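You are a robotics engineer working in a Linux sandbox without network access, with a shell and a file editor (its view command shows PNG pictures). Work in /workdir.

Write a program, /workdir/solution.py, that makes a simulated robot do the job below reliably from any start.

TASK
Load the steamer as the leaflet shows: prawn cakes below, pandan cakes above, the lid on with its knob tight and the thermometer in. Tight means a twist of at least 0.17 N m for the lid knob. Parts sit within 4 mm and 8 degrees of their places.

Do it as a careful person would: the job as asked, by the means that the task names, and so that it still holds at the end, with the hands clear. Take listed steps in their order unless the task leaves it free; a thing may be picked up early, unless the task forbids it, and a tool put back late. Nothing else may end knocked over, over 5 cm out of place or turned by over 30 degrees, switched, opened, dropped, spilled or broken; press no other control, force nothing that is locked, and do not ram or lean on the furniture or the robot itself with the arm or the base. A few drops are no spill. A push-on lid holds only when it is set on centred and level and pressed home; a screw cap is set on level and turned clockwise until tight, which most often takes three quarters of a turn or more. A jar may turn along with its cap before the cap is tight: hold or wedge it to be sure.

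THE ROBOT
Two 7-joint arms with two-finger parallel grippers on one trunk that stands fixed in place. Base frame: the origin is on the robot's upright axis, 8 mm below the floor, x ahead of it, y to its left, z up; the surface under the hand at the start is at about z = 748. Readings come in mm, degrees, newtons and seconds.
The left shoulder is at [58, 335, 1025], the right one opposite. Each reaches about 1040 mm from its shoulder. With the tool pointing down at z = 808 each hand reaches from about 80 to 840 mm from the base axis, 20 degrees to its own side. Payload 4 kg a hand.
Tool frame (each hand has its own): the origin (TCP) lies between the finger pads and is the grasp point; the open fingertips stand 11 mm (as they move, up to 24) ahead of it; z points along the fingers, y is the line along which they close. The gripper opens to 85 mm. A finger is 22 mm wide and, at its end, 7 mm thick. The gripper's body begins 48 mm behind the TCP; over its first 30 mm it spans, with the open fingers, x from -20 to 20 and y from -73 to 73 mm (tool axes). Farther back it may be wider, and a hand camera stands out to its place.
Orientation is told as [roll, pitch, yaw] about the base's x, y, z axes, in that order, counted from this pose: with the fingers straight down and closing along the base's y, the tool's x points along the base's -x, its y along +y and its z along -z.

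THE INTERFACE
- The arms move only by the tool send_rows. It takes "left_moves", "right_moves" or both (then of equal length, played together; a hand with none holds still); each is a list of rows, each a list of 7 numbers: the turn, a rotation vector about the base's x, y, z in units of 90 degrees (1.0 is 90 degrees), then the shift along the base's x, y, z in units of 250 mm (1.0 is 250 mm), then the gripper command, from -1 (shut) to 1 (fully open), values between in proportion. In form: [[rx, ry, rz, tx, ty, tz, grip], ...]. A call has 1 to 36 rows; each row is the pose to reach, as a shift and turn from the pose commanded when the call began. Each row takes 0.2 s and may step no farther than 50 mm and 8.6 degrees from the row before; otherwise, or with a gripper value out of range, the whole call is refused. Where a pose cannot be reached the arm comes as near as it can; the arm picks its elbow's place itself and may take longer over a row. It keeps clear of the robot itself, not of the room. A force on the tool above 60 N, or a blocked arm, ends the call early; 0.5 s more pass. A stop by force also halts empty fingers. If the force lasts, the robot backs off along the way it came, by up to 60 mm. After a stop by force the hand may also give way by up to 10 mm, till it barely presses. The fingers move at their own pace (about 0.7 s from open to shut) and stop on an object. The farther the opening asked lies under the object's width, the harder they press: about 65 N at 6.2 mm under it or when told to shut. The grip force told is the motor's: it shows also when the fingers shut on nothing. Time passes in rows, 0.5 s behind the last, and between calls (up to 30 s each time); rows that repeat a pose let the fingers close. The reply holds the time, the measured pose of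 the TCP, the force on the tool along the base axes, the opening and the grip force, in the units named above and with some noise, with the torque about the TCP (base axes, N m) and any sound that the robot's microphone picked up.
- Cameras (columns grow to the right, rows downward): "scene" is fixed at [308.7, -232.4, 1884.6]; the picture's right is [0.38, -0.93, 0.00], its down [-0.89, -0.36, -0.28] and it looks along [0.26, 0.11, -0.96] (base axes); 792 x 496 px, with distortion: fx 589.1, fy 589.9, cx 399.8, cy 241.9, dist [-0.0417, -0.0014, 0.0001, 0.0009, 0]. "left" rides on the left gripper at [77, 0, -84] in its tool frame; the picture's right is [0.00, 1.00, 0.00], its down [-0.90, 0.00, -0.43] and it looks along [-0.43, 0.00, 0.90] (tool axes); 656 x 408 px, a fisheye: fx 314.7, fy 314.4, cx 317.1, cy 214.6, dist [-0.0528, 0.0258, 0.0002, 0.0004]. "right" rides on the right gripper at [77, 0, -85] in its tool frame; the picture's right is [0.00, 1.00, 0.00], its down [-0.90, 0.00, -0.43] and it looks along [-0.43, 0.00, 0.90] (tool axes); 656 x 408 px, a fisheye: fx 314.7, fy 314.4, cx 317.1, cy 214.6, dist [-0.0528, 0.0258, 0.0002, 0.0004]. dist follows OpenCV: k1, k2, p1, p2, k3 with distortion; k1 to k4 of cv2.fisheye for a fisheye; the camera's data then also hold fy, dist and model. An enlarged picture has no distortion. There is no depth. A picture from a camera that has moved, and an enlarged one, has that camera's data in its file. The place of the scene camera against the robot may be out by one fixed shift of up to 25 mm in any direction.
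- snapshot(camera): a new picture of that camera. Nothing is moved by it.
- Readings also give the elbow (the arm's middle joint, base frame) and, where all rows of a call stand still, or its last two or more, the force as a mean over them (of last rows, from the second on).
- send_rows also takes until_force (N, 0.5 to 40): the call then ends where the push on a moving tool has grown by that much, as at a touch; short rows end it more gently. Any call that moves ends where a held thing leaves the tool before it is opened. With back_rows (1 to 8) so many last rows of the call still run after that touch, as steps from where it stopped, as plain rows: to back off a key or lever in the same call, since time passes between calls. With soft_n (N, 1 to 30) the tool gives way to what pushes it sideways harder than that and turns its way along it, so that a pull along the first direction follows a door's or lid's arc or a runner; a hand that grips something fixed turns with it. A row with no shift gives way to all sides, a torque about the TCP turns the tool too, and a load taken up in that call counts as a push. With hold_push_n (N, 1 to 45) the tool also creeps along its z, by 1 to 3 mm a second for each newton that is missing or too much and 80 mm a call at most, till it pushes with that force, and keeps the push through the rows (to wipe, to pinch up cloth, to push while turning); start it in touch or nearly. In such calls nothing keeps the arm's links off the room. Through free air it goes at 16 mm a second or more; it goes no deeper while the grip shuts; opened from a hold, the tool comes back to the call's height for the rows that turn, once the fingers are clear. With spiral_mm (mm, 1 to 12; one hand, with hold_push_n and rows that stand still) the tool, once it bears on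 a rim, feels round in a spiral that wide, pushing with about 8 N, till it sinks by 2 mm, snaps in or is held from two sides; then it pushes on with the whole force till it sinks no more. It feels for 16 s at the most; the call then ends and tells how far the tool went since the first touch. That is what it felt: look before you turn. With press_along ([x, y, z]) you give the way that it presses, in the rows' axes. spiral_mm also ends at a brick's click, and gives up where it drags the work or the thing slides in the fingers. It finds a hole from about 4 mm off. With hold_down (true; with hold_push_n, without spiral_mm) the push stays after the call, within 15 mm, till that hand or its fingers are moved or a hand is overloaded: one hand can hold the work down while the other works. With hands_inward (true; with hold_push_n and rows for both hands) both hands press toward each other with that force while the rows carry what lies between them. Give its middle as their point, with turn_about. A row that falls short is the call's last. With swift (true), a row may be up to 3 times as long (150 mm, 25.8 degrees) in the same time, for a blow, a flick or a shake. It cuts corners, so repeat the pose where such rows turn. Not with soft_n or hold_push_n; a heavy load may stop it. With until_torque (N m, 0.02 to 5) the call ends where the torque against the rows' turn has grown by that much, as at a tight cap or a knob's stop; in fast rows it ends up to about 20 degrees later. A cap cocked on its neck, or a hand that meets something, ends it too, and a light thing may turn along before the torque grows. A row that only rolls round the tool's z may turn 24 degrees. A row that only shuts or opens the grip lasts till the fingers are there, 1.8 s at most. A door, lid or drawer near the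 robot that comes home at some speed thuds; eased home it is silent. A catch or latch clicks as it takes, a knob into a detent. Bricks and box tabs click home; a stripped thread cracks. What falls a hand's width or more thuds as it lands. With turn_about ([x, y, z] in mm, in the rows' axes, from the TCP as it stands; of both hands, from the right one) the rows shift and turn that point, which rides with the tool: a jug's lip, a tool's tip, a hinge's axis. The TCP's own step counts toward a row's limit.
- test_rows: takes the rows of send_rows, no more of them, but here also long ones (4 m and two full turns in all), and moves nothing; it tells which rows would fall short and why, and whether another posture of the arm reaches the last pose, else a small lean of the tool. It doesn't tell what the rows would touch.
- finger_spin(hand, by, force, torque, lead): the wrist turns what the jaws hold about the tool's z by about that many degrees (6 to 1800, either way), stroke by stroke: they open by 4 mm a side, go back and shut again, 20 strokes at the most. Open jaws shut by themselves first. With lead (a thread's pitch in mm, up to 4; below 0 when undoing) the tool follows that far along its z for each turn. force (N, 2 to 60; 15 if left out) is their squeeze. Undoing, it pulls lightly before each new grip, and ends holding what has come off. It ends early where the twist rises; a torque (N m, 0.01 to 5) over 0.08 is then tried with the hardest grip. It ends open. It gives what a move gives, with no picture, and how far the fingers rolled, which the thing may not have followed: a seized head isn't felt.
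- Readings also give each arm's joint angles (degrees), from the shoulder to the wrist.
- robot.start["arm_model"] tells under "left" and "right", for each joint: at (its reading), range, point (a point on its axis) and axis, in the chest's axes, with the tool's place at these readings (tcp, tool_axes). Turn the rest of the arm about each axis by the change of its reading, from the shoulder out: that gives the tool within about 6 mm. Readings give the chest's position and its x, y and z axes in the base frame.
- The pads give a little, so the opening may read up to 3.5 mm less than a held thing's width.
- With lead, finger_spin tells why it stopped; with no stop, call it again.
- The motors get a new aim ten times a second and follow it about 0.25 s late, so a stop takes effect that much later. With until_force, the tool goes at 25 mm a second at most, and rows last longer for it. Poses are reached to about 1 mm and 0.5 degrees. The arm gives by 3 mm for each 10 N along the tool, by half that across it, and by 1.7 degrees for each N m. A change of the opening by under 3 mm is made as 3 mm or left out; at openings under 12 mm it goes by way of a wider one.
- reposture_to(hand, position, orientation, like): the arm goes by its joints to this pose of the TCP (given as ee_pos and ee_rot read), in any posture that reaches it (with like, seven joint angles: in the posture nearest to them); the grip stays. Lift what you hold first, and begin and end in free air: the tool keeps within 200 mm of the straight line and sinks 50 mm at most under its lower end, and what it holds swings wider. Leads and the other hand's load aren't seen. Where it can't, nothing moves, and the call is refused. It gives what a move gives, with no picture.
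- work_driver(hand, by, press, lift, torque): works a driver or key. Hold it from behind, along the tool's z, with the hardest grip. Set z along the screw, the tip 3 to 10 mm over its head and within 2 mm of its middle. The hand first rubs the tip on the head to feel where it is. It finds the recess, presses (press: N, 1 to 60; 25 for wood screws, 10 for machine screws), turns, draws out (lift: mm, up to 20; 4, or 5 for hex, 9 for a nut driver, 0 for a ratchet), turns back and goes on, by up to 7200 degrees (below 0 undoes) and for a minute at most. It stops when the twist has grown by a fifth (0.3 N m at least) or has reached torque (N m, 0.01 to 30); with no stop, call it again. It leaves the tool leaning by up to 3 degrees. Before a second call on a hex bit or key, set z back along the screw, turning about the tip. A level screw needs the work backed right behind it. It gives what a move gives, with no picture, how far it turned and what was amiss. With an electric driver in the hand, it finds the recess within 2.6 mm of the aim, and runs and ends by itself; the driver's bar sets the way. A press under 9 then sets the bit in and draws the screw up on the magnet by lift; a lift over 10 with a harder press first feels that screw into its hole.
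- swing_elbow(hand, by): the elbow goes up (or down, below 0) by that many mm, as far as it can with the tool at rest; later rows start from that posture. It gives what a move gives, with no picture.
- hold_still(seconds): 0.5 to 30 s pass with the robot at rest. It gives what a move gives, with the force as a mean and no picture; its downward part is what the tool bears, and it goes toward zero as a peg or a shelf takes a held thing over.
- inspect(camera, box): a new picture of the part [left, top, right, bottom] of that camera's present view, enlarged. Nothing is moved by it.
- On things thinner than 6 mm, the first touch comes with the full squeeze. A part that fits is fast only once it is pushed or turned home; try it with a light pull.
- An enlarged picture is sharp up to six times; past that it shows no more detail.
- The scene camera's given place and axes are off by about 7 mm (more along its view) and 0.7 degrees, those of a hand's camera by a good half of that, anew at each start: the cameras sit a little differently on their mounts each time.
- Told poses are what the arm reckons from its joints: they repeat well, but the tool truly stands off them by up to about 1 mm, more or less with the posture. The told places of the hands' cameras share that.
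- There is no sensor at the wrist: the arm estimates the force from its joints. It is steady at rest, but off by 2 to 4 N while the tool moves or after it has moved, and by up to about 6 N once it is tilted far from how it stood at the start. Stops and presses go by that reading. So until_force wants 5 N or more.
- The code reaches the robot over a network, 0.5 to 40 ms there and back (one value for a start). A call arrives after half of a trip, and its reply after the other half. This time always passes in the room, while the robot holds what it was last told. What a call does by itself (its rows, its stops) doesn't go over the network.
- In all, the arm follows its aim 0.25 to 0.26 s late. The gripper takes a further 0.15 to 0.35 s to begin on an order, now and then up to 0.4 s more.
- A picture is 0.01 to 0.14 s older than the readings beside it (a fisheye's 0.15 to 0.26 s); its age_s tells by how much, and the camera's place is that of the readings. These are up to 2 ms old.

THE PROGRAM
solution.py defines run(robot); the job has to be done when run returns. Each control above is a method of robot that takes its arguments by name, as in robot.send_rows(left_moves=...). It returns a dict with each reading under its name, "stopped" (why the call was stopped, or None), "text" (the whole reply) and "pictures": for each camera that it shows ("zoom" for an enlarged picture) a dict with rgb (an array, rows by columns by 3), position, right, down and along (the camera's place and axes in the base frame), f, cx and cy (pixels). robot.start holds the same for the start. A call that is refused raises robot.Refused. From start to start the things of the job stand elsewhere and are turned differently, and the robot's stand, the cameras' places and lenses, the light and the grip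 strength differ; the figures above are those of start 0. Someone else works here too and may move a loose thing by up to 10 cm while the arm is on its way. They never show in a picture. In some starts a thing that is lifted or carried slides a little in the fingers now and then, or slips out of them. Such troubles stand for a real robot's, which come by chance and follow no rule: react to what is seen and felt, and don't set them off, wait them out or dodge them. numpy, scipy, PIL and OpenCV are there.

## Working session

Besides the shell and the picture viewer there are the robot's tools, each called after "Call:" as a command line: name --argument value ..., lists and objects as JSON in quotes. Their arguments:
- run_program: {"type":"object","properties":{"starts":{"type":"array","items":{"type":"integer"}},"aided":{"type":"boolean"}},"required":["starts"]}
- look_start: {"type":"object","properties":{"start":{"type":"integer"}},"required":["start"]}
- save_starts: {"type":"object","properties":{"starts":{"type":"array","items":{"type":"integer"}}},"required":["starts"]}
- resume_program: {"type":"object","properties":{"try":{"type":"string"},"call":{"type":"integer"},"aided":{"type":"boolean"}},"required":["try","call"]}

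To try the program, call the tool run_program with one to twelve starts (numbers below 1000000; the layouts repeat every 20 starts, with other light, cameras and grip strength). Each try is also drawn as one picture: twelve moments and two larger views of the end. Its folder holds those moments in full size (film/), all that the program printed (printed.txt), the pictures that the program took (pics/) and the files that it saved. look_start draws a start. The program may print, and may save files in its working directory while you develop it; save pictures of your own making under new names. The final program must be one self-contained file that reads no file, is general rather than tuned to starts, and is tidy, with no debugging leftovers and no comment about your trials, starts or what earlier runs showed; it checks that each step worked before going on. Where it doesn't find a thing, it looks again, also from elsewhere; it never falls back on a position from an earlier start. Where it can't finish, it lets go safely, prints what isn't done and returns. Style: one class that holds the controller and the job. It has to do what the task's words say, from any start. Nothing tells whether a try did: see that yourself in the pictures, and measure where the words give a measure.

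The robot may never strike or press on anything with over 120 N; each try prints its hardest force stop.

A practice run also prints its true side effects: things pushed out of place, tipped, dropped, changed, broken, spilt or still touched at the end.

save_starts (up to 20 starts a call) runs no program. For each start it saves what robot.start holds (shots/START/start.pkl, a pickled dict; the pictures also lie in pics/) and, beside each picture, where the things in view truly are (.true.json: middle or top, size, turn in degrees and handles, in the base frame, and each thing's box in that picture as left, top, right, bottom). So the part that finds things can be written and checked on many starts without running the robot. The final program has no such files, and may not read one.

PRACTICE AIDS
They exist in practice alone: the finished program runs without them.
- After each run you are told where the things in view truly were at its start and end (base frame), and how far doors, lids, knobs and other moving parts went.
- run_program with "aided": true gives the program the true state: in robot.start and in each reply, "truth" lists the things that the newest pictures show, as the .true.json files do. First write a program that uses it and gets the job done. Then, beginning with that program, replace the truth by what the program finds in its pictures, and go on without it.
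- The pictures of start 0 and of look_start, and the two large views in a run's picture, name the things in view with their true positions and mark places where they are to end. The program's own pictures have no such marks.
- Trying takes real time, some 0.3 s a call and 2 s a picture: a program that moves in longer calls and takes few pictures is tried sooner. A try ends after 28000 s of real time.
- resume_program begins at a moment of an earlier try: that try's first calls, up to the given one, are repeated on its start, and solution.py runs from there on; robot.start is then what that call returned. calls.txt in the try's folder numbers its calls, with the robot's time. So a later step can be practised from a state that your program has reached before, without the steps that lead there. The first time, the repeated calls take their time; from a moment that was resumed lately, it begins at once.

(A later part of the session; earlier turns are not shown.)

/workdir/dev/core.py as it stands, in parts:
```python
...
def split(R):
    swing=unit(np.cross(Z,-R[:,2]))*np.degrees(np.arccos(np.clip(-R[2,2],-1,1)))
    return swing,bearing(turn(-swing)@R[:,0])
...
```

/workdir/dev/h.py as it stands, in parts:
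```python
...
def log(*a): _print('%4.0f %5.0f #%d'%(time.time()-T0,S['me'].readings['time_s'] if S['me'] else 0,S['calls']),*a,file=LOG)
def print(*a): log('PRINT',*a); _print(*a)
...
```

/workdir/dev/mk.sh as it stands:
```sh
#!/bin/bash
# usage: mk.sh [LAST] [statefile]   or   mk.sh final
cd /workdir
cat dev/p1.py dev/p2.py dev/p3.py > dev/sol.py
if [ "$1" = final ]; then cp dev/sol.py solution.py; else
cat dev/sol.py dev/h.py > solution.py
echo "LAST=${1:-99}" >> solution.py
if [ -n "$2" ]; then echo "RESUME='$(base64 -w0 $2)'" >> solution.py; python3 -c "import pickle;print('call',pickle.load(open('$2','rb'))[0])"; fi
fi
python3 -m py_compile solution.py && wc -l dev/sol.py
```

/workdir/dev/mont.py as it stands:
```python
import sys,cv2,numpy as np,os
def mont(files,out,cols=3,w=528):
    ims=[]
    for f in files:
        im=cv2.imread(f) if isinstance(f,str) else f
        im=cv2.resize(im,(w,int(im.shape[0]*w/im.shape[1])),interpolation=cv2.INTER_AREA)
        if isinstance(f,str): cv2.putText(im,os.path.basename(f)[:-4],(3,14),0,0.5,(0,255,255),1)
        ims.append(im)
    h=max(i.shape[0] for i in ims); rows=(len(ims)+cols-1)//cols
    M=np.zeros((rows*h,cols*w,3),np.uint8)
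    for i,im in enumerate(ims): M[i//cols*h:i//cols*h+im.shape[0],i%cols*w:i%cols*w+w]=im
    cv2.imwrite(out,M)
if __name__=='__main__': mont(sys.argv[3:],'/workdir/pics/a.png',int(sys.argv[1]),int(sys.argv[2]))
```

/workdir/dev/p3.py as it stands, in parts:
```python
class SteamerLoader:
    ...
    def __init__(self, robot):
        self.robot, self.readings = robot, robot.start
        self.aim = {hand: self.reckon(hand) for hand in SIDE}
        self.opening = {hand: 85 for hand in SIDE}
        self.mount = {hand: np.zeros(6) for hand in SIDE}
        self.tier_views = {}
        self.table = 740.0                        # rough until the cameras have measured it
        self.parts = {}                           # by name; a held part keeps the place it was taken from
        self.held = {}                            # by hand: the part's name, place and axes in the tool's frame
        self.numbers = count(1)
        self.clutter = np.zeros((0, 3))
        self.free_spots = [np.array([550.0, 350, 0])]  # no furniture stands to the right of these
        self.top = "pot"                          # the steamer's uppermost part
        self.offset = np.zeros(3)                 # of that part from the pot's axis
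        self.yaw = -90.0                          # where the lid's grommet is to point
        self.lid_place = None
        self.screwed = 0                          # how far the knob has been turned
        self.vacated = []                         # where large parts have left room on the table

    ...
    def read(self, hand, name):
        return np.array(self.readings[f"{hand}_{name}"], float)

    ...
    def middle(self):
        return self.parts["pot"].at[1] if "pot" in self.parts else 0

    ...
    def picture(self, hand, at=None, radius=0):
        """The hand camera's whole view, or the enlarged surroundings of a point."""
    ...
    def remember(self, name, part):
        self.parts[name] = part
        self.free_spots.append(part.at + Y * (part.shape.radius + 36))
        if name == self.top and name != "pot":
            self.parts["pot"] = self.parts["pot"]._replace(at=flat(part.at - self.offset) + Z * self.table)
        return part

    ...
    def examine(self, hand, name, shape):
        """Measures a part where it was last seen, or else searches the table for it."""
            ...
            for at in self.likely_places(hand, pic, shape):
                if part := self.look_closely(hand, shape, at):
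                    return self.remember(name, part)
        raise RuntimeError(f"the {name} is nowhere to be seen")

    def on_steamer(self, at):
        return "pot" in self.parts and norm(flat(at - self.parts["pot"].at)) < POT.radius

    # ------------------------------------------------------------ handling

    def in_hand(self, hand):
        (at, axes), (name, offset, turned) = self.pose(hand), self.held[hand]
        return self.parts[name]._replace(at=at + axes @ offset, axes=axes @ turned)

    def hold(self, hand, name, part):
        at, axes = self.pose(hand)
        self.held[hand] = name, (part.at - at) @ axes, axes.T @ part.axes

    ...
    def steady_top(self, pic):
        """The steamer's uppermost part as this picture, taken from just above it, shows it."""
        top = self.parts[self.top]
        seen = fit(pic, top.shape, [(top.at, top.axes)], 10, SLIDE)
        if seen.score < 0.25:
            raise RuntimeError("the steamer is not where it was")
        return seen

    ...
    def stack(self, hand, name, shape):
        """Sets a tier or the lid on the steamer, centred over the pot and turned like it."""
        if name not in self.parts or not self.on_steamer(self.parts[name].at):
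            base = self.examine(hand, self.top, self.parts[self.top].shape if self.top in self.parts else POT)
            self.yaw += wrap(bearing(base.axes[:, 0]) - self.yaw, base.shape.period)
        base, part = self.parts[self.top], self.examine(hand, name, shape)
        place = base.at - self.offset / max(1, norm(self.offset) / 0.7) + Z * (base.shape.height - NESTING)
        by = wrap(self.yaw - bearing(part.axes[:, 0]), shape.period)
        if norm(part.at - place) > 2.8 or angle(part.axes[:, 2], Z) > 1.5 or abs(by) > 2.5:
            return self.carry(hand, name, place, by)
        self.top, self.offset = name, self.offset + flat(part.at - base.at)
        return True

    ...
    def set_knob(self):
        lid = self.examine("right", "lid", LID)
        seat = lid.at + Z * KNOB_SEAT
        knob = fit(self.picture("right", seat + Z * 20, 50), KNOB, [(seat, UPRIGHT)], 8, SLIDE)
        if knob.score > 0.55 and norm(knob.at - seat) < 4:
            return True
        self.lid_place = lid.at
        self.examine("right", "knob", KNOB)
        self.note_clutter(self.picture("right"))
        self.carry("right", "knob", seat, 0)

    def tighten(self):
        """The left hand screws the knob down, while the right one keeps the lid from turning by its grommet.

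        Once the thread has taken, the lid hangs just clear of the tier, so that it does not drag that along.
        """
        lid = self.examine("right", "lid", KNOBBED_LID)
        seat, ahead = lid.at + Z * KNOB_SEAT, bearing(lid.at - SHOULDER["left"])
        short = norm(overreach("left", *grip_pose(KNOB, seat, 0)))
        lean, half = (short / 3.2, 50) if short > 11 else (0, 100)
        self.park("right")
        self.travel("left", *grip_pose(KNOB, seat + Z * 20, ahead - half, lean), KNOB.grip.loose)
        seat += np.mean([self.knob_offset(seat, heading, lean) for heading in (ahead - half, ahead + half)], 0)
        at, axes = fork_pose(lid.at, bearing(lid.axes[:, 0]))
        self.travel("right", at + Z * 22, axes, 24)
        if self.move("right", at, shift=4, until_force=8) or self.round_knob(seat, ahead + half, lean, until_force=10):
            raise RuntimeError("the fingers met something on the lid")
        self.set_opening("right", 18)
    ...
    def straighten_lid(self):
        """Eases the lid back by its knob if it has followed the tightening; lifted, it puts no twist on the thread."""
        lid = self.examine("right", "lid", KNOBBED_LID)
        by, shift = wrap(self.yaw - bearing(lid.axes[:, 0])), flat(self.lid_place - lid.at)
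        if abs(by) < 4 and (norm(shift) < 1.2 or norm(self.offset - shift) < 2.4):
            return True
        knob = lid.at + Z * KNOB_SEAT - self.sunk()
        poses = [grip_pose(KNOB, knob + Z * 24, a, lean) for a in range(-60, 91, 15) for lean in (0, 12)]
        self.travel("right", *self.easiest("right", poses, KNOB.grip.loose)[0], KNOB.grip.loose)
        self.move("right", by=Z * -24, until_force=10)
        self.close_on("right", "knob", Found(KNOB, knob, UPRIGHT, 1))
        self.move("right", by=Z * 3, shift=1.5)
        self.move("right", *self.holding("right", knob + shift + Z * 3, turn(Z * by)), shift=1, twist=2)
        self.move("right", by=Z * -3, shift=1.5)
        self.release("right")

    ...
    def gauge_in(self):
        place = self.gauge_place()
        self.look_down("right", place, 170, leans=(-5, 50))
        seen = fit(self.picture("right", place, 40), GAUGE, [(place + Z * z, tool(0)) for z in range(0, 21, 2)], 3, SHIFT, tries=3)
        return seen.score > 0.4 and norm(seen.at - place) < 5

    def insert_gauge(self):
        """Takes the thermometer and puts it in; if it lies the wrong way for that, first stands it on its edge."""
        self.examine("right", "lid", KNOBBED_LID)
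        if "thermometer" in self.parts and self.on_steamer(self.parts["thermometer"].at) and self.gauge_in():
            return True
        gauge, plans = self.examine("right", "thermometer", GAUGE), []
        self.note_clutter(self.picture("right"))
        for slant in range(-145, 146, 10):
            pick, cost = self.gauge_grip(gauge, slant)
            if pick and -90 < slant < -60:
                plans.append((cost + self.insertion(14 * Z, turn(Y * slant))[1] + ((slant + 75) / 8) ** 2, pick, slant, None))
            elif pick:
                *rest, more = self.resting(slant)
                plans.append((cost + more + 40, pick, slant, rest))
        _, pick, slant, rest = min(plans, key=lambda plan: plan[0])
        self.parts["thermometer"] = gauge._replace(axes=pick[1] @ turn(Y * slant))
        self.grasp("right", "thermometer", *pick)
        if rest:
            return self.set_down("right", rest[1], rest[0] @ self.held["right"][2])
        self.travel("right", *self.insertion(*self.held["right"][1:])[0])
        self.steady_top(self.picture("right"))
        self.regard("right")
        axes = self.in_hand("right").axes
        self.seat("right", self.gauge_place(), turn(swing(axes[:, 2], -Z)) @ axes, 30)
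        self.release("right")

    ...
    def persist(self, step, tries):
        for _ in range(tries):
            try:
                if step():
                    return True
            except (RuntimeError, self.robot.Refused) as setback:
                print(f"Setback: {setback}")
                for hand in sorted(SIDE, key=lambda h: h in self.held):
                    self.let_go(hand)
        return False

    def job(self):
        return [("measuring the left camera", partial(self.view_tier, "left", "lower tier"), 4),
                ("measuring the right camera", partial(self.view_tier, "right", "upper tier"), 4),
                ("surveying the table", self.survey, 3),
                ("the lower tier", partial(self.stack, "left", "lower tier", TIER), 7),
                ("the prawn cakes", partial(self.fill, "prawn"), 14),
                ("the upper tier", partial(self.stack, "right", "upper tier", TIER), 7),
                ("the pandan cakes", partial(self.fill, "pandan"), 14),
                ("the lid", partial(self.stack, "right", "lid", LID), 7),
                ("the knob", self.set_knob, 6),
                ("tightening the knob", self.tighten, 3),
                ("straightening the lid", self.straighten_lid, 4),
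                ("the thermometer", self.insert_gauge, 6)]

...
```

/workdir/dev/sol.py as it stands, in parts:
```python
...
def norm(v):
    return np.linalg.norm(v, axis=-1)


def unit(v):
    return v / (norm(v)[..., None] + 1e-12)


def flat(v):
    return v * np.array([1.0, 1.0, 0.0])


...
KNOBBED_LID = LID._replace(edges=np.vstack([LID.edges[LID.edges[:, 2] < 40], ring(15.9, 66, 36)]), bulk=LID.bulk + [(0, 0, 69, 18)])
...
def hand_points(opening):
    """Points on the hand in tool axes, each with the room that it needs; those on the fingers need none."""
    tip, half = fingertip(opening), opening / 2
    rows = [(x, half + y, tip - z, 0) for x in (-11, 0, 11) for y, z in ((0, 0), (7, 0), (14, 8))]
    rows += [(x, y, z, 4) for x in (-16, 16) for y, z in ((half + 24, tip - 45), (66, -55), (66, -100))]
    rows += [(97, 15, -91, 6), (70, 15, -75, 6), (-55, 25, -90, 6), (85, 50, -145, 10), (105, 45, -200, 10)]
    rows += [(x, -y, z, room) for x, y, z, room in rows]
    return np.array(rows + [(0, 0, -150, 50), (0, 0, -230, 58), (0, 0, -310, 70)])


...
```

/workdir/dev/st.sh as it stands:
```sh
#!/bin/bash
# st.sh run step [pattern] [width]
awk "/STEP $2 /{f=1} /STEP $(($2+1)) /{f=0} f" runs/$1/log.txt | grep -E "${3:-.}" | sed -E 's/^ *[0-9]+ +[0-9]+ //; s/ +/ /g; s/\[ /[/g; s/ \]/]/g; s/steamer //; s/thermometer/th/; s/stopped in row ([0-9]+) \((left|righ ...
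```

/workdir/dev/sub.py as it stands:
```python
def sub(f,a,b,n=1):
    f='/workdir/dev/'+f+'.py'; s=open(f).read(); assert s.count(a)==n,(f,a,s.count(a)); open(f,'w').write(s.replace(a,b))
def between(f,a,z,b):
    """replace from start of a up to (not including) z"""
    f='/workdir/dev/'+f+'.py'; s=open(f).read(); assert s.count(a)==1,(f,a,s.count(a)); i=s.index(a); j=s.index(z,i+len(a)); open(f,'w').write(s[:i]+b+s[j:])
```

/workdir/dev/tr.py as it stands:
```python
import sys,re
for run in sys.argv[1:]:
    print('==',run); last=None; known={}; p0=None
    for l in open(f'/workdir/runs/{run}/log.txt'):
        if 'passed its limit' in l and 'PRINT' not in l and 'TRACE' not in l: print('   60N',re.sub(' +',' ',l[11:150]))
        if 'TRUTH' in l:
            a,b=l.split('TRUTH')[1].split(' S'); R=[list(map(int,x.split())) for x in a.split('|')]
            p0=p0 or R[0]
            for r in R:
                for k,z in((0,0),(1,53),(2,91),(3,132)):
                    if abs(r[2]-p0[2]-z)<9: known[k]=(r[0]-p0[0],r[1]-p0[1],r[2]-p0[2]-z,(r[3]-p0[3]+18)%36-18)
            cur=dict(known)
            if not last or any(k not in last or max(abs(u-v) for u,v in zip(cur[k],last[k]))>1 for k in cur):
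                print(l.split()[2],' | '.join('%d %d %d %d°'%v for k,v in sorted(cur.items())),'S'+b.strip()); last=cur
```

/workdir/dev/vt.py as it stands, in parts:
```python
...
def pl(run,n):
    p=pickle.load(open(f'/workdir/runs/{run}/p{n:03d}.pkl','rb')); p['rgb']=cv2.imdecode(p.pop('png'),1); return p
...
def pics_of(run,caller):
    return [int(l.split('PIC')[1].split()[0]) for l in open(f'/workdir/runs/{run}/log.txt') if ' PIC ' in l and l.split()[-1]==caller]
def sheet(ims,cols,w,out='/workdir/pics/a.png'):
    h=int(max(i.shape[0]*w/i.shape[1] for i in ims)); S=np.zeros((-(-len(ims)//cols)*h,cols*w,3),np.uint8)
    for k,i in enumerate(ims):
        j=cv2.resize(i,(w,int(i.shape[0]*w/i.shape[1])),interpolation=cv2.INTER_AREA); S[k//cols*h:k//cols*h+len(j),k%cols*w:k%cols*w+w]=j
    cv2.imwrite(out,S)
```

```bash
cd /workdir/dev; cat ts.py; python3 ts.py 025_start{0,1,3,4,7,9,11,14} | cut -c1-260
```

```text
import sys,pickle,re
for run in sys.argv[1:]:
    print('==',run); last=None; step=0; known={}
    for l in open(f'/workdir/runs/{run}/log.txt'):
        if ' STEP ' in l: step=int(l.split('STEP')[1].split()[0])
        if ' PIC ' in l and step>=3:
            n=int(l.split('PIC')[1].split()[0]); T=pickle.load(open(f'/workdir/runs/{run}/p{n:03d}.pkl','rb'))['truth'] or []
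            for t in T:
                if t['name']=='steamer pot': known[0]=t
            if 0 not in known: continue
            p=known[0]['centre']
            for t in T:
                if t['name'] in('steamer tier','steamer lid') and abs(t['centre'][0]-p[0])+abs(t['centre'][1]-p[1])<25:
                    for k,z in((1,53),(2,91),(3,132)):
                        if abs(t['centre'][2]-p[2]-z)<4: known[k]=t
            y=known[0]['yaw']
            s='%d %d %d'%(p[0],p[1],y)+''.join(' | %d %d %d°'%(t['centre'][0]-p[0],t['centre'][1]-p[1],(t['yaw']-y+18)%36-18) for k,t in sorted(known.items()) if k)
            if s!=last: print(step,n,l.split()[2],l.split()[-1][:12],s)
            last=s
== 025_start0
3 22 #48 look_closely 639 -21 -94
3 26 #64 look_closely 639 -21 -94 | 0 1 0°
5 31 #83 look_closely 639 -21 -94 | 0 1 0° | -1 0 0°
7 37 #103 look_closely 640 -21 -94 | 0 1 0° | 0 -1 1° | -1 0 1°
10 55 #276 look_closely 640 -21 -94 | 0 1 0° | 2 1 0° | 4 1 -2°
10 56 #286 look_closely 640 -21 -94 | 0 1 0° | 2 1 0° | 0 1 0°
== 025_start1
3 22 #50 look_closely 549 -92 -89
3 26 #66 look_closely 549 -92 -89 | 0 0 -1°
5 31 #85 look_closely 549 -92 -89 | 0 0 -1° | -1 -1 -1°
7 39 #109 look_closely 549 -92 -89 | 0 0 -1° | -1 -1 -1° | -1 -1 2°
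7 41 #117 regard 549 -92 -89 | 0 0 -1° | -1 0 -1° | -1 -1 2°
7 42 #123 look_closely 549 -92 -89 | 0 0 -1° | -1 0 -1° | -2 1 -1°
8 55 #153 look_closely 549 -92 -89 | 0 0 -1° | -1 0 -1° | -3 1 -1°
10 60 #304 look_closely 549 -92 -89 | -1 0 -1° | -1 1 -2° | -1 1 -4°
11 78 #356 look_closely 549 -92 -89 | -1 0 -1° | -1 1 -2° | -1 2 -4°
== 025_start3
3 25 #54 look_closely 469 -3 -87
3 29 #70 look_closely 469 -3 -87 | 0 0 0°
5 34 #91 look_closely 469 -3 -87 | 0 0 0° | 1 0 0°
7 42 #117 look_closely 469 -3 -87 | 0 0 0° | 1 0 0° | 0 0 -1°
8 53 #145 look_closely 469 -3 -87 | 0 0 0° | 1 0 0° | 1 0 -1°
10 58 #288 look_closely 469 -3 -87 | 0 1 -1° | 2 2 -1° | 3 0 -3°
10 59 #298 look_closely 469 -3 -87 | 0 1 -1° | 2 1 -1° | 1 0 0°
== 025_start4
3 22 #51 look_closely 565 -29 -85
3 26 #67 look_closely 565 -29 -85 | 2 0 1°
5 31 #86 look_closely 565 -29 -85 | 2 0 1° | 1 0 1°
7 39 #110 look_closely 565 -29 -85 | 2 0 1° | 1 0 1° | 1 -1 1°
8 52 #138 look_closely 565 -29 -85 | 2 0 1° | 2 0 1° | 0 -1 1°
10 57 #287 look_closely 565 -29 -85 | 1 0 1° | 3 0 -2° | 3 0 -3°
10 58 #297 look_closely 565 -29 -85 | 1 0 1° | 2 0 -2° | 1 0 0°
== 025_start7
3 22 #51 look_closely 551 -3 -94
3 26 #67 look_closely 551 -3 -94 | -1 1 2°
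5 31 #86 look_closely 551 -3 -94 | -1 1 2° | -1 0 2°
7 44 #124 look_closely 551 -3 -94 | -1 1 2° | 0 0 2° | 0 1 -1°
10 62 #305 look_closely 551 -3 -94 | -1 1 2° | 1 1 1° | 2 1 -1°
10 63 #315 look_closely 551 -3 -94 | -1 1 2° | 1 1 1° | 0 1 1°
== 025_start9
3 22 #50 look_closely 606 -67 -85
3 26 #66 look_closely 606 -67 -85 | 0 0 1°
5 34 #100 look_closely 606 -67 -85 | 0 0 1° | 0 0 1°
7 41 #122 look_closely 606 -67 -85 | 0 1 1° | 1 3 1° | 1 3 -1°
7 44 #136 look_closely 606 -67 -85 | 0 1 1° | 0 4 1° | -1 3 4°
7 47 #150 look_closely 606 -67 -85 | 0 1 1° | 0 2 1° | 0 -1 1°
8 59 #179 look_closely 606 -67 -85 | 0 1 1° | -1 2 1° | -1 0 1°
10 64 #326 look_closely 606 -67 -85 | 0 1 1° | 2 2 0° | 2 1 -3°
11 82 #374 look_closely 606 -67 -85 | 0 1 1° | 2 2 0° | 2 2 -2°
== 025_start11
3 22 #51 look_closely 498 5 -92
3 26 #67 look_closely 498 5 -92 | -1 1 2°
5 31 #86 look_closely 498 5 -92 | -1 1 2° | 0 2 2°
7 39 #111 look_closely 498 5 -92 | -1 1 2° | 0 2 2° | -1 2 2°
8 53 #141 look_closely 498 5 -92 | -1 1 2° | -1 2 2° | -3 3 2°
10 58 #316 look_closely 498 5 -92 | -1 1 2° | 0 3 0° | 1 3 -5°
10 59 #326 look_closely 498 5 -92 | -1 1 2° | 0 2 0° | -2 2 2°
11 77 #374 look_closely 498 5 -92 | -1 1 2° | -1 3 0° | -3 3 1°
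== 025_start14
3 22 #51 look_closely 575 102 -84
3 26 #67 look_closely 575 102 -84 | 0 1 0°
5 31 #86 look_closely 575 102 -84 | 0 1 0° | -2 0 0°
7 37 #106 look_closely 575 102 -84 | 0 1 0° | -1 0 0° | -1 2 1°
7 40 #120 look_closely 575 102 -84 | 0 1 0° | -2 1 0° | -2 1 0°
8 52 #149 look_closely 575 102 -84 | 0 1 0° | -2 1 0° | -3 0 0°
10 57 #302 look_closely 574 102 -84 | -1 1 0° | 0 1 -1° | -1 2 -2°
```

```bash
cd /workdir/dev; python3 tr.py 025_start{0,1,9,11,14} | cut -c1-100; cd ..; dev/st.sh 025_start7 11 "fit grasp|locate look_closely th|PRINT" 150;  dev/st.sh 025_start14 11 "steady|PRINT" 150; grep -h "steady_top" runs/025_start*/log.txt | sed -E 's/.*score//' | tr -s ' ' | tr '\n' ';'
```

```text
== 025_start0
#149 0 0 0 0° | 0 1 0 0° | 0 -1 0 1° | -1 0 0 1° S0 l 30 set_opening
#178 0 0 0 0° | 0 1 0 0° | 0 -1 0 1° | 0 0 2 1° S400 l 30 stroke
#180 0 0 0 0° | 0 1 0 0° | 0 -1 0 1° | -1 0 0 2° S600 l 30 tighten
#202 0 0 0 0° | 0 1 0 0° | 0 -1 0 1° | -1 0 2 1° S800 l 30 stroke
#204 0 0 0 0° | 0 1 0 0° | 0 -1 0 1° | 0 0 0 1° S1000 l 30 tighten
#214 0 0 0 0° | 0 1 0 0° | 0 -1 0 1° | -2 -1 1 2° S1000 l 30 stroke
#226 0 0 0 0° | 0 1 0 0° | 0 -1 0 1° | 0 1 2 1° S1200 l 30 stroke
#228 0 0 0 0° | 0 1 0 0° | 0 -1 0 1° | 0 1 0 1° S1400 l 30 tighten
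#251 0 0 0 0° | 0 1 0 0° | 0 0 0 1° | 1 1 1 -1° S1426 l 30 stroke
#261 0 0 0 0° | 0 1 0 0° | 2 1 0 0° | 3 2 1 -5° S1443 l 30 stroke
#265 0 0 0 0° | 0 1 0 0° | 2 1 0 0° | 3 1 1 -3° S1447 l 30 stroke
== 025_start1
#169 0 0 0 0° | 0 0 0 -1° | -1 0 0 -1° | -3 1 0 -1° S0 l 30 set_opening
#183 0 0 0 0° | 0 0 0 -1° | -2 0 0 -1° | -3 1 2 -2° S200 l 30 stroke
#188 0 0 0 0° | 0 0 0 -1° | -2 1 0 -1° | -3 1 0 -2° S400 l 30 tighten
#195 0 0 0 0° | -1 0 0 -1° | -3 -1 0 -2° | -3 1 2 0° S400 l 30 stroke
#198 0 0 0 0° | -1 0 0 -1° | -3 1 0 -2° | -2 1 3 -2° S400 l 30 stroke
#200 0 0 0 0° | -1 0 0 -1° | -3 1 0 -2° | -3 1 0 -2° S600 l 30 tighten
#207 0 0 0 0° | -1 0 0 -1° | -3 0 0 -2° | -2 1 2 -2° S600 l 30 stroke
#212 0 0 0 0° | -1 0 0 -1° | -3 1 0 -2° | -4 1 0 -1° S800 l 30 tighten
#219 0 0 0 0° | -1 0 0 -1° | -2 0 0 -2° | -3 1 2 -1° S800 l 30 stroke
#224 0 0 0 0° | -1 0 0 -1° | -2 1 0 -2° | -3 1 0 -1° S1000 l 30 tighten
#231 0 0 0 0° | -1 0 0 -1° | -2 1 0 -2° | -3 1 2 -1° S1000 l 30 stroke
#236 0 0 0 0° | -1 0 0 -1° | -2 1 0 -2° | -3 1 0 -1° S1200 l 30 tighten
#243 0 0 0 0° | -1 0 0 -1° | -2 1 0 -2° | -3 1 2 -1° S1200 l 30 stroke
#248 0 0 0 0° | -1 0 0 -1° | -2 1 0 -2° | -3 1 0 -2° S1400 l 30 tighten
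#255 0 0 0 0° | -1 0 0 -1° | -2 1 0 -2° | -3 2 2 -2° S1400 l 30 stroke
#275 0 0 0 0° | -1 0 0 -1° | -2 1 0 -2° | -2 1 2 -4° S1430 l 30 stroke
#287 0 0 0 0° | -1 0 0 -1° | -2 1 0 -2° | -1 1 3 -7° S1446 l 30 stroke
#291 0 0 0 0° | -1 0 0 -1° | -2 1 0 -2° | -1 1 3 -5° S1449 l 30 stroke
#293 0 0 0 0° | -1 0 0 -1° | -2 1 0 -2° | -1 1 1 -5° S1445 l 30 tighten
== 025_start9
#195 0 0 0 0° | 0 1 0 1° | -1 2 0 1° | -1 1 0 1° S0 l 30 set_opening
#209 0 0 0 0° | 0 1 0 1° | -1 2 0 0° | -1 1 2 0° S200 l 30 stroke
#214 0 0 0 0° | 0 1 0 1° | -1 2 0 0° | -1 0 0 0° S400 l 30 tighten
#224 0 0 0 0° | 0 1 0 1° | -1 2 0 1° | 0 0 2 -1° S400 l 30 stroke
#226 0 0 0 0° | 0 1 0 1° | -1 2 0 1° | -1 1 0 0° S600 l 30 tighten
#233 0 0 0 0° | 0 1 0 1° | -2 2 0 1° | -1 1 2 0° S600 l 30 stroke
#238 0 0 0 0° | 0 1 0 1° | -1 2 0 1° | -2 1 0 0° S800 l 30 tighten
#245 0 0 0 0° | 0 1 0 1° | -1 2 0 1° | -1 1 2 1° S800 l 30 stroke
#250 0 0 0 0° | 0 1 0 1° | -1 2 0 1° | -2 1 0 1° S1000 l 30 tighten
#257 0 0 0 0° | 0 1 0 1° | -2 2 0 1° | -1 1 2 1° S1000 l 30 stroke
#262 0 0 0 0° | 0 1 0 1° | -1 2 0 1° | -2 0 0 1° S1200 l 30 tighten
#269 0 0 0 0° | 0 1 0 1° | -1 2 0 1° | -2 0 2 1° S1200 l 30 stroke
#272 0 0 0 0° | 0 1 0 1° | -1 2 0 1° | -1 2 2 -1° S1200 l 30 stroke
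#274 0 0 0 0° | 0 1 0 1° | -1 2 0 1° | -1 2 0 0° S1400 l 30 tighten
#281 0 0 0 0° | 0 1 0 1° | -1 2 0 1° | 0 2 2 0° S1400 l 30 stroke
#291 0 0 0 0° | 0 1 0 1° | -1 2 0 1° | 0 2 2 -2° S1415 l 30 stroke
#307 0 0 0 0° | 0 1 0 1° | 1 2 0 1° | 1 2 2 -4° S1442 l 30 stroke
#309 0 0 0 0° | 0 1 0 1° | 1 2 0 0° | 2 2 3 -7° S1446 l 30 stroke
#315 0 0 0 0° | 0 1 0 1° | 2 2 0 0° | 3 2 3 -5° S1451 l 30 stroke
#317 0 0 0 0° | 0 1 0 1° | 2 1 0 0° | 2 2 1 -5° S1448 l 30 tighten
== 025_start11
#157 0 0 0 0° | -1 1 0 2° | -2 3 0 2° | -4 3 0 2° S0 l 30 set_opening
#162 0 0 0 0° | -1 1 0 2° | -2 2 0 1° | -4 2 0 0° S0 l 30 stroke
#164 0 0 0 0° | -1 1 0 2° | -2 1 0 0° | -4 2 0 2° S200 l 30 tighten
#171 0 0 0 0° | -1 1 0 2° | -3 1 0 0° | -4 3 2 2° S200 l 30 stroke
#174 0 0 0 0° | -1 1 0 2° | -2 2 0 0° | -3 3 2 -1° S200 l 30 stroke
#176 0 0 0 0° | -1 1 0 2° | -2 2 0 0° | -3 2 0 0° S400 l 30 tighten
#183 0 0 0 0° | -1 1 0 2° | -2 2 0 0° | -4 2 2 0° S400 l 30 stroke
#188 0 0 0 0° | -1 1 0 2° | -2 2 0 0° | -3 2 0 0° S600 l 30 tighten
#195 0 0 0 0° | -1 1 0 2° | -2 2 0 0° | -4 3 2 0° S600 l 30 stroke
#200 0 0 0 0° | -1 1 0 2° | -2 2 0 0° | -3 3 0 0° S800 l 30 tighten
#207 0 0 0 0° | -1 1 0 2° | -2 2 0 0° | -3 2 2 0° S800 l 30 stroke
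#210 0 0 0 0° | -1 1 0 2° | -2 2 0 0° | -3 4 2 -1° S800 l 30 stroke
#212 0 0 0 0° | -1 1 0 2° | -2 2 0 0° | -3 2 0 -1° S1000 l 30 tighten
#217 0 0 0 0° | -1 1 0 2° | -2 2 0 0° | -3 3 0 1° S1000 l 30 set_opening
#219 0 0 0 0° | -1 1 0 2° | -2 2 0 0° | -3 3 2 1° S1000 l 30 stroke
#224 0 0 0 0° | -1 1 0 2° | -2 2 0 0° | -4 2 0 0° S1200 l 30 tighten
#231 0 0 0 0° | -1 1 0 2° | -2 2 0 0° | -4 2 2 0° S1200 l 30 stroke
#234 0 0 0 0° | -1 1 0 2° | -2 3 0 0° | -2 4 3 -1° S1200 l 30 stroke
#236 0 0 0 0° | -1 1 0 2° | -2 3 0 0° | -3 3 0 -1° S1400 l 30 tighten
#243 0 0 0 0° | -1 1 0 2° | -2 3 0 0° | -3 3 2 0° S1400 l 30 stroke
#255 0 0 0 0° | -1 1 0 2° | -2 3 0 0° | -2 4 2 -2° S1414 l 30 stroke
#275 0 0 0 0° | -1 1 0 2° | -2 3 0 0° | -1 4 3 -4° S1440 l 30 stroke
#287 0 0 0 0° | -1 1 0 2° | 0 3 0 0° | 0 4 2 -5° S1453 l 30 stroke
#299 0 0 0 0° | -1 1 0 2° | 0 3 0 0° | 1 3 2 -7° S1465 l 30 stroke
#303 0 0 0 0° | -1 1 0 2° | 0 3 0 0° | 1 3 2 -5° S1468 l 30 stroke
#305 0 0 0 0° | -1 1 0 2° | 0 3 0 0° | 1 3 0 -5° S1465 l 30 tighten
== 025_start14
#165 0 0 0 0° | 0 1 0 0° | -2 1 0 0° | -3 0 0 0° S0 l 30 set_opening
#170 0 0 0 0° | 0 1 0 0° | -1 1 0 -1° | -2 0 0 -2° S0 l 30 stroke
#179 -1 0 0 0° | -2 1 0 0° | -4 1 0 1° | -4 1 2 -1° S200 l 30 stroke
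#184 -1 0 0 0° | -2 1 0 0° | -3 1 0 0° | -4 0 0 0° S400 l 30 tighten
#191 -1 0 0 0° | -2 1 0 0° | -3 1 0 0° | -4 0 2 0° S400 l 30 stroke
#194 -1 0 0 0° | -2 1 0 0° | -3 1 0 0° | -3 0 3 -2° S400 l 30 stroke
#196 -1 0 0 0° | -2 1 0 0° | -3 1 0 0° | -4 0 0 0° S600 l 30 tighten
#203 -1 0 0 0° | -2 1 0 0° | -3 1 0 0° | -3 1 2 0° S600 l 30 stroke
#208 -1 0 0 0° | -2 1 0 0° | -3 1 0 0° | -3 0 0 -1° S800 l 30 tighten
#215 -1 0 0 0° | -2 1 0 0° | -3 1 0 0° | -4 0 3 0° S800 l 30 stroke
#218 -1 0 0 0° | -2 1 0 0° | -3 2 0 0° | -2 2 3 -2° S800 l 30 stroke
#220 -1 0 0 0° | -2 1 0 0° | -3 2 0 0° | -2 2 0 -2° S1000 l 30 tighten
#227 -1 0 0 0° | -2 1 0 0° | -3 2 0 0° | -3 2 2 -1° S1000 l 30 stroke
#230 -1 0 0 0° | -2 1 0 0° | -3 -1 0 0° | -4 -1 3 0° S1000 l 30 stroke
#232 -1 0 0 0° | -2 1 0 0° | -3 -1 0 0° | -4 -1 0 0° S1200 l 30 tighten
#239 -1 0 0 0° | -2 1 0 0° | -3 -1 0 0° | -4 0 2 0° S1200 l 30 stroke
#242 -1 0 0 0° | -2 1 0 0° | -3 1 0 0° | -2 1 3 -2° S1200 l 30 stroke
#244 -1 0 0 0° | -2 1 0 0° | -3 1 0 0° | -3 1 0 -2° S1400 l 30 tighten
#253 -1 0 0 0° | -2 1 0 0° | -3 1 0 0° | -3 1 2 -2° S1400 l 30 stroke
#279 -1 0 0 0° | -2 1 0 0° | -3 1 0 0° | -2 1 2 -4° S1438 l 30 stroke
#287 -1 0 0 0° | -2 1 0 0° | -2 1 0 0° | -2 1 2 -6° S1447 l 30 stroke
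#289 -1 0 0 0° | -2 1 0 0° | -1 1 0 -1° | -1 1 2 -4° S1449 l 30 stroke
#325 locate look_closely th [687.1 -421.9 751.4] yaw -0.0 tilt 180.0 score 0.97 ERR [0.1 -0.9 1.4] yaw 0.0 ttilt 180
#332 fit grasp th [686.3 -417.6 751.4] yaw 38.2 tilt 180.0 score 0.09 ERR [-0.7 3.4 1.4] yaw 0.0 ttilt 180
#332 PRINT Setback: the th is not where it was
#342 locate look_closely th [687.5 -422.3 751.4] yaw -0.0 tilt 180.0 score 0.98 ERR [0.5 -1.3 1.4] yaw 0.0 ttilt 180
#349 fit grasp th [686.1 -422.8 751.4] yaw 36.1 tilt 180.0 score 0.09 ERR [-0.9 -1.8 1.4] yaw 0.0 ttilt 180
#349 PRINT Setback: the th is not where it was
#360 locate look_closely th [687.1 -422.2 751.4] yaw -0.0 tilt 180.0 score 0.98 ERR [0.1 -1.2 1.4] yaw 0.0 ttilt 180
#367 fit grasp th [680.2 -424.4 751.4] yaw 36.5 tilt 180.0 score 0.04 ERR [-6.8 -3.4 1.4] yaw 0.0 ttilt 180
#367 PRINT Setback: the th is not where it was
#377 locate look_closely th [686.9 -422.3 751.4] yaw -0.0 tilt 180.0 score 0.98 ERR [-0.1 -1.3 1.4] yaw 0.0 ttilt 180
#384 fit grasp th [686.6 -420.4 751.4] yaw -84.8 tilt 180.0 score 0.88 ERR [-0.4 0.6 1.4] yaw 0.0 ttilt 180
#397 locate look_closely th [670 -235.8 761.6] yaw -119.5 tilt 90.0 score 0.68 ERR [0.7 -0.8 0.6] yaw 0.0 ttilt 90
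#402 fit grasp th [669.4 -235.5 761.6] yaw -117.9 tilt 90.0 score 0.82 ERR [-0.2 -0.5 0.6] yaw 0.0 ttilt 90
#415 PRINT Setback: the lid is not to be seen on the steamer
#421 PRINT Not done: the th
#324 fit steady_top lid [570.7 105.7 875.4] yaw -85.4 tilt 0.0 score 0.07 ERR [-2.3 1.7 0.4] yaw 0.6 ttilt 0
#324 PRINT Setback: the is not where it was
#324 TRACE ['persist', 'insert_gauge', 'steady_top'] the is not where it was
#326 TRACE ['persist', 'insert_gauge', 'steady_top'] the is not where it was
#346 fit steady_top lid [569.9 106.3 875.4] yaw -85.6 tilt 0.0 score 0.10 ERR [-3.1 2.3 0.4] yaw 0.4 ttilt 0
#346 PRINT Setback: the is not where it was
#346 TRACE ['persist', 'insert_gauge', 'steady_top'] the is not where it was
#348 TRACE ['persist', 'insert_gauge', 'steady_top'] the is not where it was
#371 fit steady_top lid [574 102.1 875.4] yaw -85.7 tilt 0.0 score 0.71 ERR [1 -1.9 0.4] yaw 0.3 ttilt 0
#380 PRINT Setback: the lid is not to be seen on the steamer
#386 PRINT Setback: the lid is not to be seen on the steamer
#393 PRINT Setback: the lid is not to be seen on the steamer
#398 PRINT Not done: the th
 0.69 ERR [ 0.8 0.1 -0.8] yaw 0.4 ttilt 0; 0.73 ERR [-0.3 -2.3 -0.8] yaw 0.3 ttilt 0; 0.73 ERR [ 0.9 -0. 1.2] yaw 0.3 ttilt 0; 0.72 ERR [ 0. -3.4 1.2] yaw 0.6 ttilt 0; 0.80 ERR [-0.8 0.5 0.9] yaw -0.2 ttilt 0; 0.74 ERR [ 1.4 -3.6 0.9] yaw 0.7 ttilt 0; 0.71 ERR [0.2 1. 0.4] yaw 0.0 ttilt 0; 0.07 ERR [-2.3 1.7 0.4] yaw 0.6 ttilt 0; 509 460 #324 TRACE ['persist', 'insert_gauge', 'steady_top'] the steamer is not where it was; 510 462 #326 TRACE ['persist', 'insert_gauge', 'steady_top'] the steamer is not where it was; 0.10 ERR [-3.1 2.3 0.4] yaw 0.4 ttilt 0; 552 502 #346 TRACE ['persist', 'insert_gauge', 'steady_top'] the steamer is not where it was; 554 504 #348 TRACE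 ['persist', 'insert_gauge', 'steady_top'] the steamer is not where it was; 0.71 ERR [ 1. -1.9 0.4] yaw 0.3 ttilt 0; 0.78 ERR [ 0.3 -1.1 -0.1] yaw 0.1 ttilt 0; 0.63 ERR [ 0.4 -4.1 -0.1] yaw -0.3 ttilt 0; 0.74 ERR [-0.1 -0. 1.4] yaw 0.0 ttilt 0; 0.41 ERR [-1.7 0.9 1.4] yaw 0.6 ttilt 0; 0.77 ERR [ 1. -0.6 1.4] yaw 1.0 ttilt 0; 0.78 ERR [ 1.1 -4.3 1.4] yaw 0.4 ttilt 0; 0.68 ERR [-1.4 0.4 0.3] yaw -0.0 ttilt 0; 0.72 ERR [-0.1 -4.3 0.3] yaw 0.6 ttilt 0;
```

```bash
cd /workdir/dev; cat > u6.py <<'E'
from vt import *
ims=[]
for run,c,ks in(('025_start7','grasp',(-5,-2)),('025_start14','insert_gauge',(1,5))):
    ns=pics_of(run,c); ims+=[pl(run,ns[k])['rgb'][...,::-1] for k in ks]
sheet(ims,4,450)
import re
for key in('pot','tier','lid'):
  for h in('left','right'):
    E=[]
    for f in glob.glob('/workdir/runs/02[45]*/log.txt'):
        ls=open(f).read().split('\n')
        for a,b in zip(ls,ls[1:]):
            if ' PIC ' in a and h in a and 'locate look_closely steamer '+key in b and 'ERR' in b:
                e=np.array(b.split('ERR [')[1].split(']')[0].split(),float)
                if norm(e)<8: E.append(e)
    if E: print(key,h,len(E),np.mean(E,0),np.std(E,0),abs(np.array(E)).max(0))
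E
python3 u6.py; cd ..; dev/st.sh 025_start9 5 "" 150 | sed -n 4,40p
```

```text
pot left 14 [ 0.39 -0.01  0.48] [0.49 0.39 0.72] [1.1 0.8 1.4]
pot right 14 [ 0.31 -0.15  0.48] [0.69 0.63 0.72] [1.3 1.2 1.4]
tier left 37 [0.18 0.01 0.36] [1.96 0.77 1.45] [6.3 2.4 5.4]
tier right 72 [0.1  0.03 0.37] [0.95 1.22 1.44] [3.3 5.8 6.4]
lid right 165 [0.06 0.2  0.52] [0.64 0.74 0.87] [2.  2.5 2.6]
#69 PIC 27 right look_closely
#69 locate look_closely tier [604.5 -67.7 807.2] yaw 60.3 tilt 0.3 score 0.89 ERR [-1.6 -0.8 0.2] yaw 0.3 ttilt 0
#70 r play<travel [663 -312.8 913.1] h2 l25 e [-0.4 -0.1 -0.5] 0.2 F [0.1 1.8 -0.3] M-0.01 o 85.1 0.1 j [6 32 6 96 -8 28 7] 
#71 PIC 28 right look_closely
#71 locate look_closely tier [691.2 -309.1 739.1] yaw 58.3 tilt 0.1 score 0.94 ERR [-0.9 -0.1 0.1] yaw 0.3 ttilt 0
#72 r play<travel [691.1 -403.5 834.6] h0 l0 e [-0.1 -0.4 -0.2] 0.1 F [1.1 1 0.5] M-0.09 o 24.7 0.0 j [-3 55 9 58 -8 67 11] 
#73 PIC 29 right grasp
#73 fit grasp tier [691.4 -308.4 739.3] yaw 58.3 tilt 0.0 score 0.94 ERR [-0.6 0.6 0.3] yaw 0.3 ttilt 0
#74 r play<move [691.1 -402.5 816.3] h0 l0 e [-0.3 -0.1 -0.5] 0.1 F [0.7 2.3 1.1] M0.01 o 24.7 0.1 j [-3 56 9 59 -8 65 11] 
#75 r play<move [691 -402.9 786.3] h0 l0 e [-0.4 -0.5 -0.5] 0.1 F [0.9 1 0.7] M0.19 o 24.7 0.1 j [-3 58 9 60 -8 62 12] 
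#76 r play<move [691.1 -402.9 786.5] h0 l0 e [-0.3 -0.5 -0.3] 0.1 F [1.2 1.4 0.5] M0.13 o 4.6 61.7 j [-3 58 9 60 -9 62 12] 
#77 r play<move [690.7 -402.7 810.6] h-0 l0 e [-0.7 -0.3 -0.2] 0.2 F [0.4 -1.1 0.1] M0.05 o 0.0 52.0 j [-3 56 9 60 -8 64 11] stopped in row 3 (right h
#77 PRINT Setback: the upper tier slipped out of the right hand
#77 TRACE ['persist', 'stack', 'carry', 'grasp', 'move', 'play', 'play', 'play'] the upper tier slipped out of the right hand
#78 l play<move [520 342.9 979.7] h0 l0 e [0 -0.1 0.4] 0.2 F [0.3 0 0.4] M-0.06 o 85.1 0.1 j [3 24 7 89 -3 67 4] 
#79 l play<move [520.2 342.9 1010.2] h0 l0 e [0.2 -0.1 0.9] 0.2 F [-1.2 0.2 0.3] M0.05 o 85.1 0.1 j [3 22 7 85 -3 72 4] 
#79 TRACE ['persist', 'stack', 'carry', 'grasp', 'move', 'play', 'play', 'play'] the upper tier slipped out of the right hand
#80 r play<move [690.7 -402.7 810.6] h-0 l0 e [0 0 0] 0.1 F [0.4 -1.2 0] M0.05 o 8.0 0.0 j [-3 56 9 59 -8 64 11] 
#81 r play<move [691.1 -402.7 840.5] h-0 l0 e [0.4 0 -0.1] 0.1 F [-1.3 0.6 0.1] M0.15 o 8.0 0.0 j [-3 55 9 58 -8 68 11] 
#82 l play<travel [519.7 341.9 979.4] h0 l0 e [-0.3 -0.3 0.1] 0.1 F [0.1 -0.7 1.2] M0.13 o 85.1 0.0 j [3 24 7 89 -3 67 4] 
#83 r play<travel [575.4 -82.1 981.7] h26 l25 e [-0.3 -0.3 0.1] 0.2 F [-0.6 -0.4 -3.2] M0.15 o 85.1 0.0 j [26 23 1 95 -1 37 1] 
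#84 PIC 30 right look_closely
#84 locate look_closely tier [605 -67.6 807.2] yaw 60.3 tilt 0.3 score 0.89 ERR [-1.1 -0.7 0.2] yaw 0.3 ttilt 0
#85 r play<travel [659.3 -309.9 913.4] h2 l25 e [0.2 -0.3 -0.2] 0.3 F [1.8 0.4 0.4] M0.17 o 85.1 0.1 j [5 31 5 96 -7 28 7] 
#86 PIC 31 right look_closely
#86 locate look_closely tier [688.3 -308.8 738.8] yaw 60.6 tilt 0.1 score 0.94 ERR [-0.8 0.2 -0.2] yaw -0.4 ttilt 0
#87 r play<travel [707.7 -401.1 835] h12 l0 e [-0.1 -0.4 0.2] 0.2 F [-1.4 0.7 -0.7] M0.25 o 24.7 0.0 j [-5 57 4 52 -3 70 20] 
#88 PIC 32 right grasp
#88 fit grasp tier [688.4 -308.5 739.3] yaw 60.6 tilt 0.0 score 0.95 ERR [-0.6 0.5 0.3] yaw -0.4 ttilt 0
#89 r play<move [707.7 -400.5 816.9] h12 l0 e [-0.2 -0 0.1] 0.2 F [-1 -0.3 -0.6] M0.10 o 24.7 0.0 j [-5 58 4 54 -3 68 20] 
#90 r play<move [707.8 -400.8 786.7] h12 l0 e [-0.1 -0.3 -0.1] 0.2 F [-0.2 0.1 1.6] M-0.05 o 24.7 0.0 j [-5 61 4 55 -4 64 20] 
#91 r play<move [707.8 -400.6 786.8] h12 l0 e [-0.1 -0.1 -0] 0.1 F [-0.1 0 2.1] M-0.03 o 4.2 61.4 j [-5 61 4 55 -4 65 20] 
#92 r play<move [708.4 -400.8 811.5] h12 l0 e [0.5 -0.3 0.7] 0.3 F [1.1 -0.1 -0.9] M-0.13 o 4.2 61.3 j [-5 59 4 54 -3 68 20] 
#93 r play<travel [624.5 -159.8 919.1] h12 l0 e [0 0.1 0.3] 0.3 F [-0.6 0 -2.8] M-0.10 o 4.2 61.2 j [19 44 5 65 -4 72 -2] 
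#94 PIC 33 right regard
#94 fit in_fingers tier [609.3 -67.9 871.6] yaw 58.1 tilt 0.9 score 0.88 ERR [-0.7 -0.5 0.6] yaw 0.1 ttilt 0
#94 fit in_fingers tier [609.3 -67.9 871.6] yaw 58.1 tilt 0.9 score 0.88 ERR [-0.7 -0.5 0.6] yaw 0.1 ttilt 0
```

View /workdir/pics/a.png

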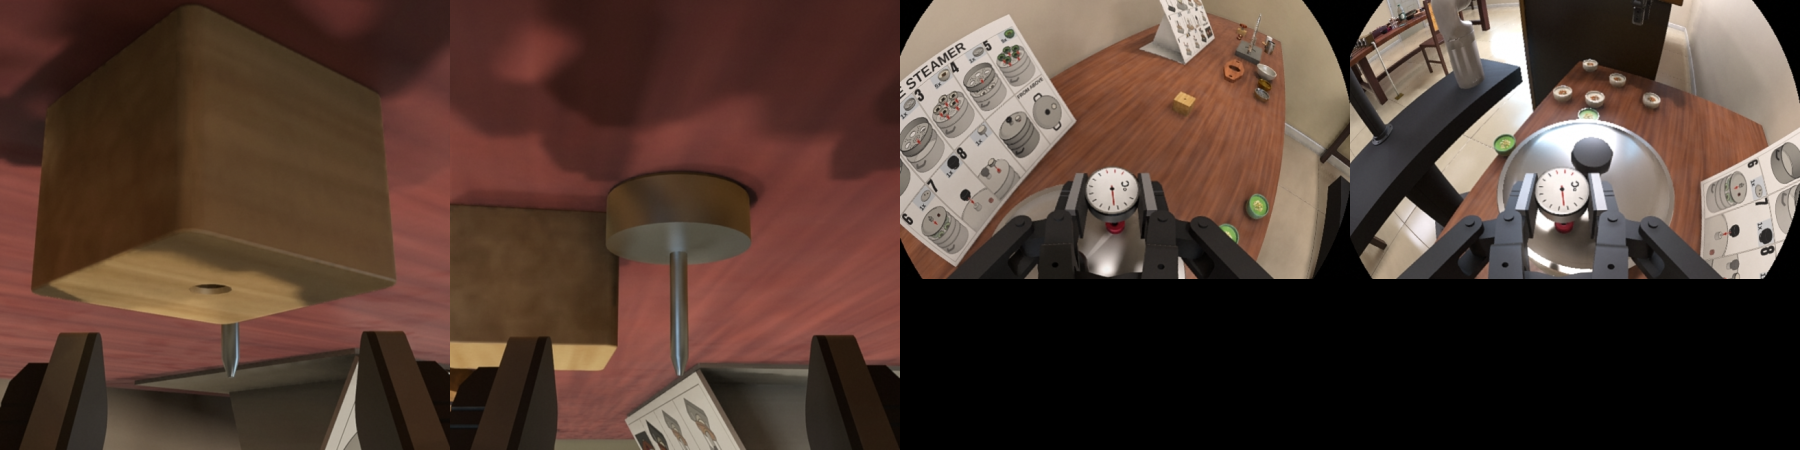

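```bash
cd /workdir/dev; cat > ed.py <<'E'
from sub import *
sub('p2','''    return np.array(rows + [(0, 0, -150, 50), (0, 0, -230, 58), (0, 0, -310, 70)])''','''    line_of_sight = [(25, 0, -18, 1), (48, 0, -47, 1)]
    return np.array(rows + line_of_sight + [(0, 0, -150, 50), (0, 0, -230, 58), (0, 0, -310, 70)])''')
sub('p3','''        self.offset = np.zeros(3)                 # of that part from the pot's axis
''','')
sub('p3','''        self.lid_place = None
''','')
sub('p3','''        self.lid_place = lid.at
''','')
sub('p3','''        if name == self.top and name != "pot":
            self.parts["pot"] = self.parts["pot"]._replace(at=flat(part.at - self.offset) + Z * self.table)
''','')
sub('p3','''        place = base.at - self.offset / max(1, norm(self.offset) / 0.7) + Z''','''        place = base.at + self.to_centre(base, 0.9) + Z''')
sub('p3','''        self.top, self.offset = name, self.offset + flat(part.at - base.at)
''','''        self.top = name
''')
sub('p3','or abs(by) > 2.5:','or abs(by) > 3.5:')
sub('p3','''    # ------------------------------------------------------------ handling
''','''    def to_centre(self, part, most):
        """The shift, of that length at most, that brings a part over the pot's middle."""
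        shift = flat(self.parts["pot"].at - part.at)
        return unit(shift) * min(norm(shift), most)

    # ------------------------------------------------------------ handling
''')
sub('p3','''flat(self.lid_place - lid.at)
        if abs(by) < 4 and (norm(shift) < 1.2 or norm(self.offset - shift) < 2.4):''','''self.to_centre(lid, 3.5)
        if abs(by) < 4 and norm(shift) < 1.6 + self.attempt:''')
sub('p3','''        for _ in range(tries):
            try:
                if step''','''        for self.attempt in range(tries):
            try:
                if step''')
sub('p3','''        self.vacated = []  ''','''        self.attempt = 0                          # how often the present step has been tried before
        self.vacated = []  ''')
sub('p3','''        self.examine("right", "lid", KNOBBED_LID)
        if "thermometer" in self.parts and self.on_steamer(self.parts["thermometer"].at) and self.gauge_in():
            return True
''','''        if "thermometer" in self.parts and self.on_steamer(self.parts["thermometer"].at) and self.gauge_in():
            return True
        if self.attempt:
            self.examine("right", "lid", KNOBBED_LID)
''')
sub('p3','''        self.steady_top(self.picture("right"))
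''','')
sub('p3','self.insert_gauge, 6)','self.insert_gauge, 9)')
E
python3 ed.py; ./mk.sh; cat > res.py <<'E'
"""end state per run, from the pictures' truth (aided) """
import sys,glob,re
for run in sys.argv[1:]:
    for d in sorted(glob.glob(f'/workdir/runs/{run}*')):
        step=0; out=[]
        for l in open(d+'/log.txt'):
            if ' STEP ' in l: step=int(l.split('STEP')[1].split()[0])
            if ' PRINT ' in l: out.append('%d%s %s'%(step,l.split()[2],l.split('PRINT')[1].strip().replace('Setback: ','')[:60]))
        print(d.split('/')[-1],l.split()[:3],*out,sep='; ')
E
```

```text
1243 dev/sol.py
```

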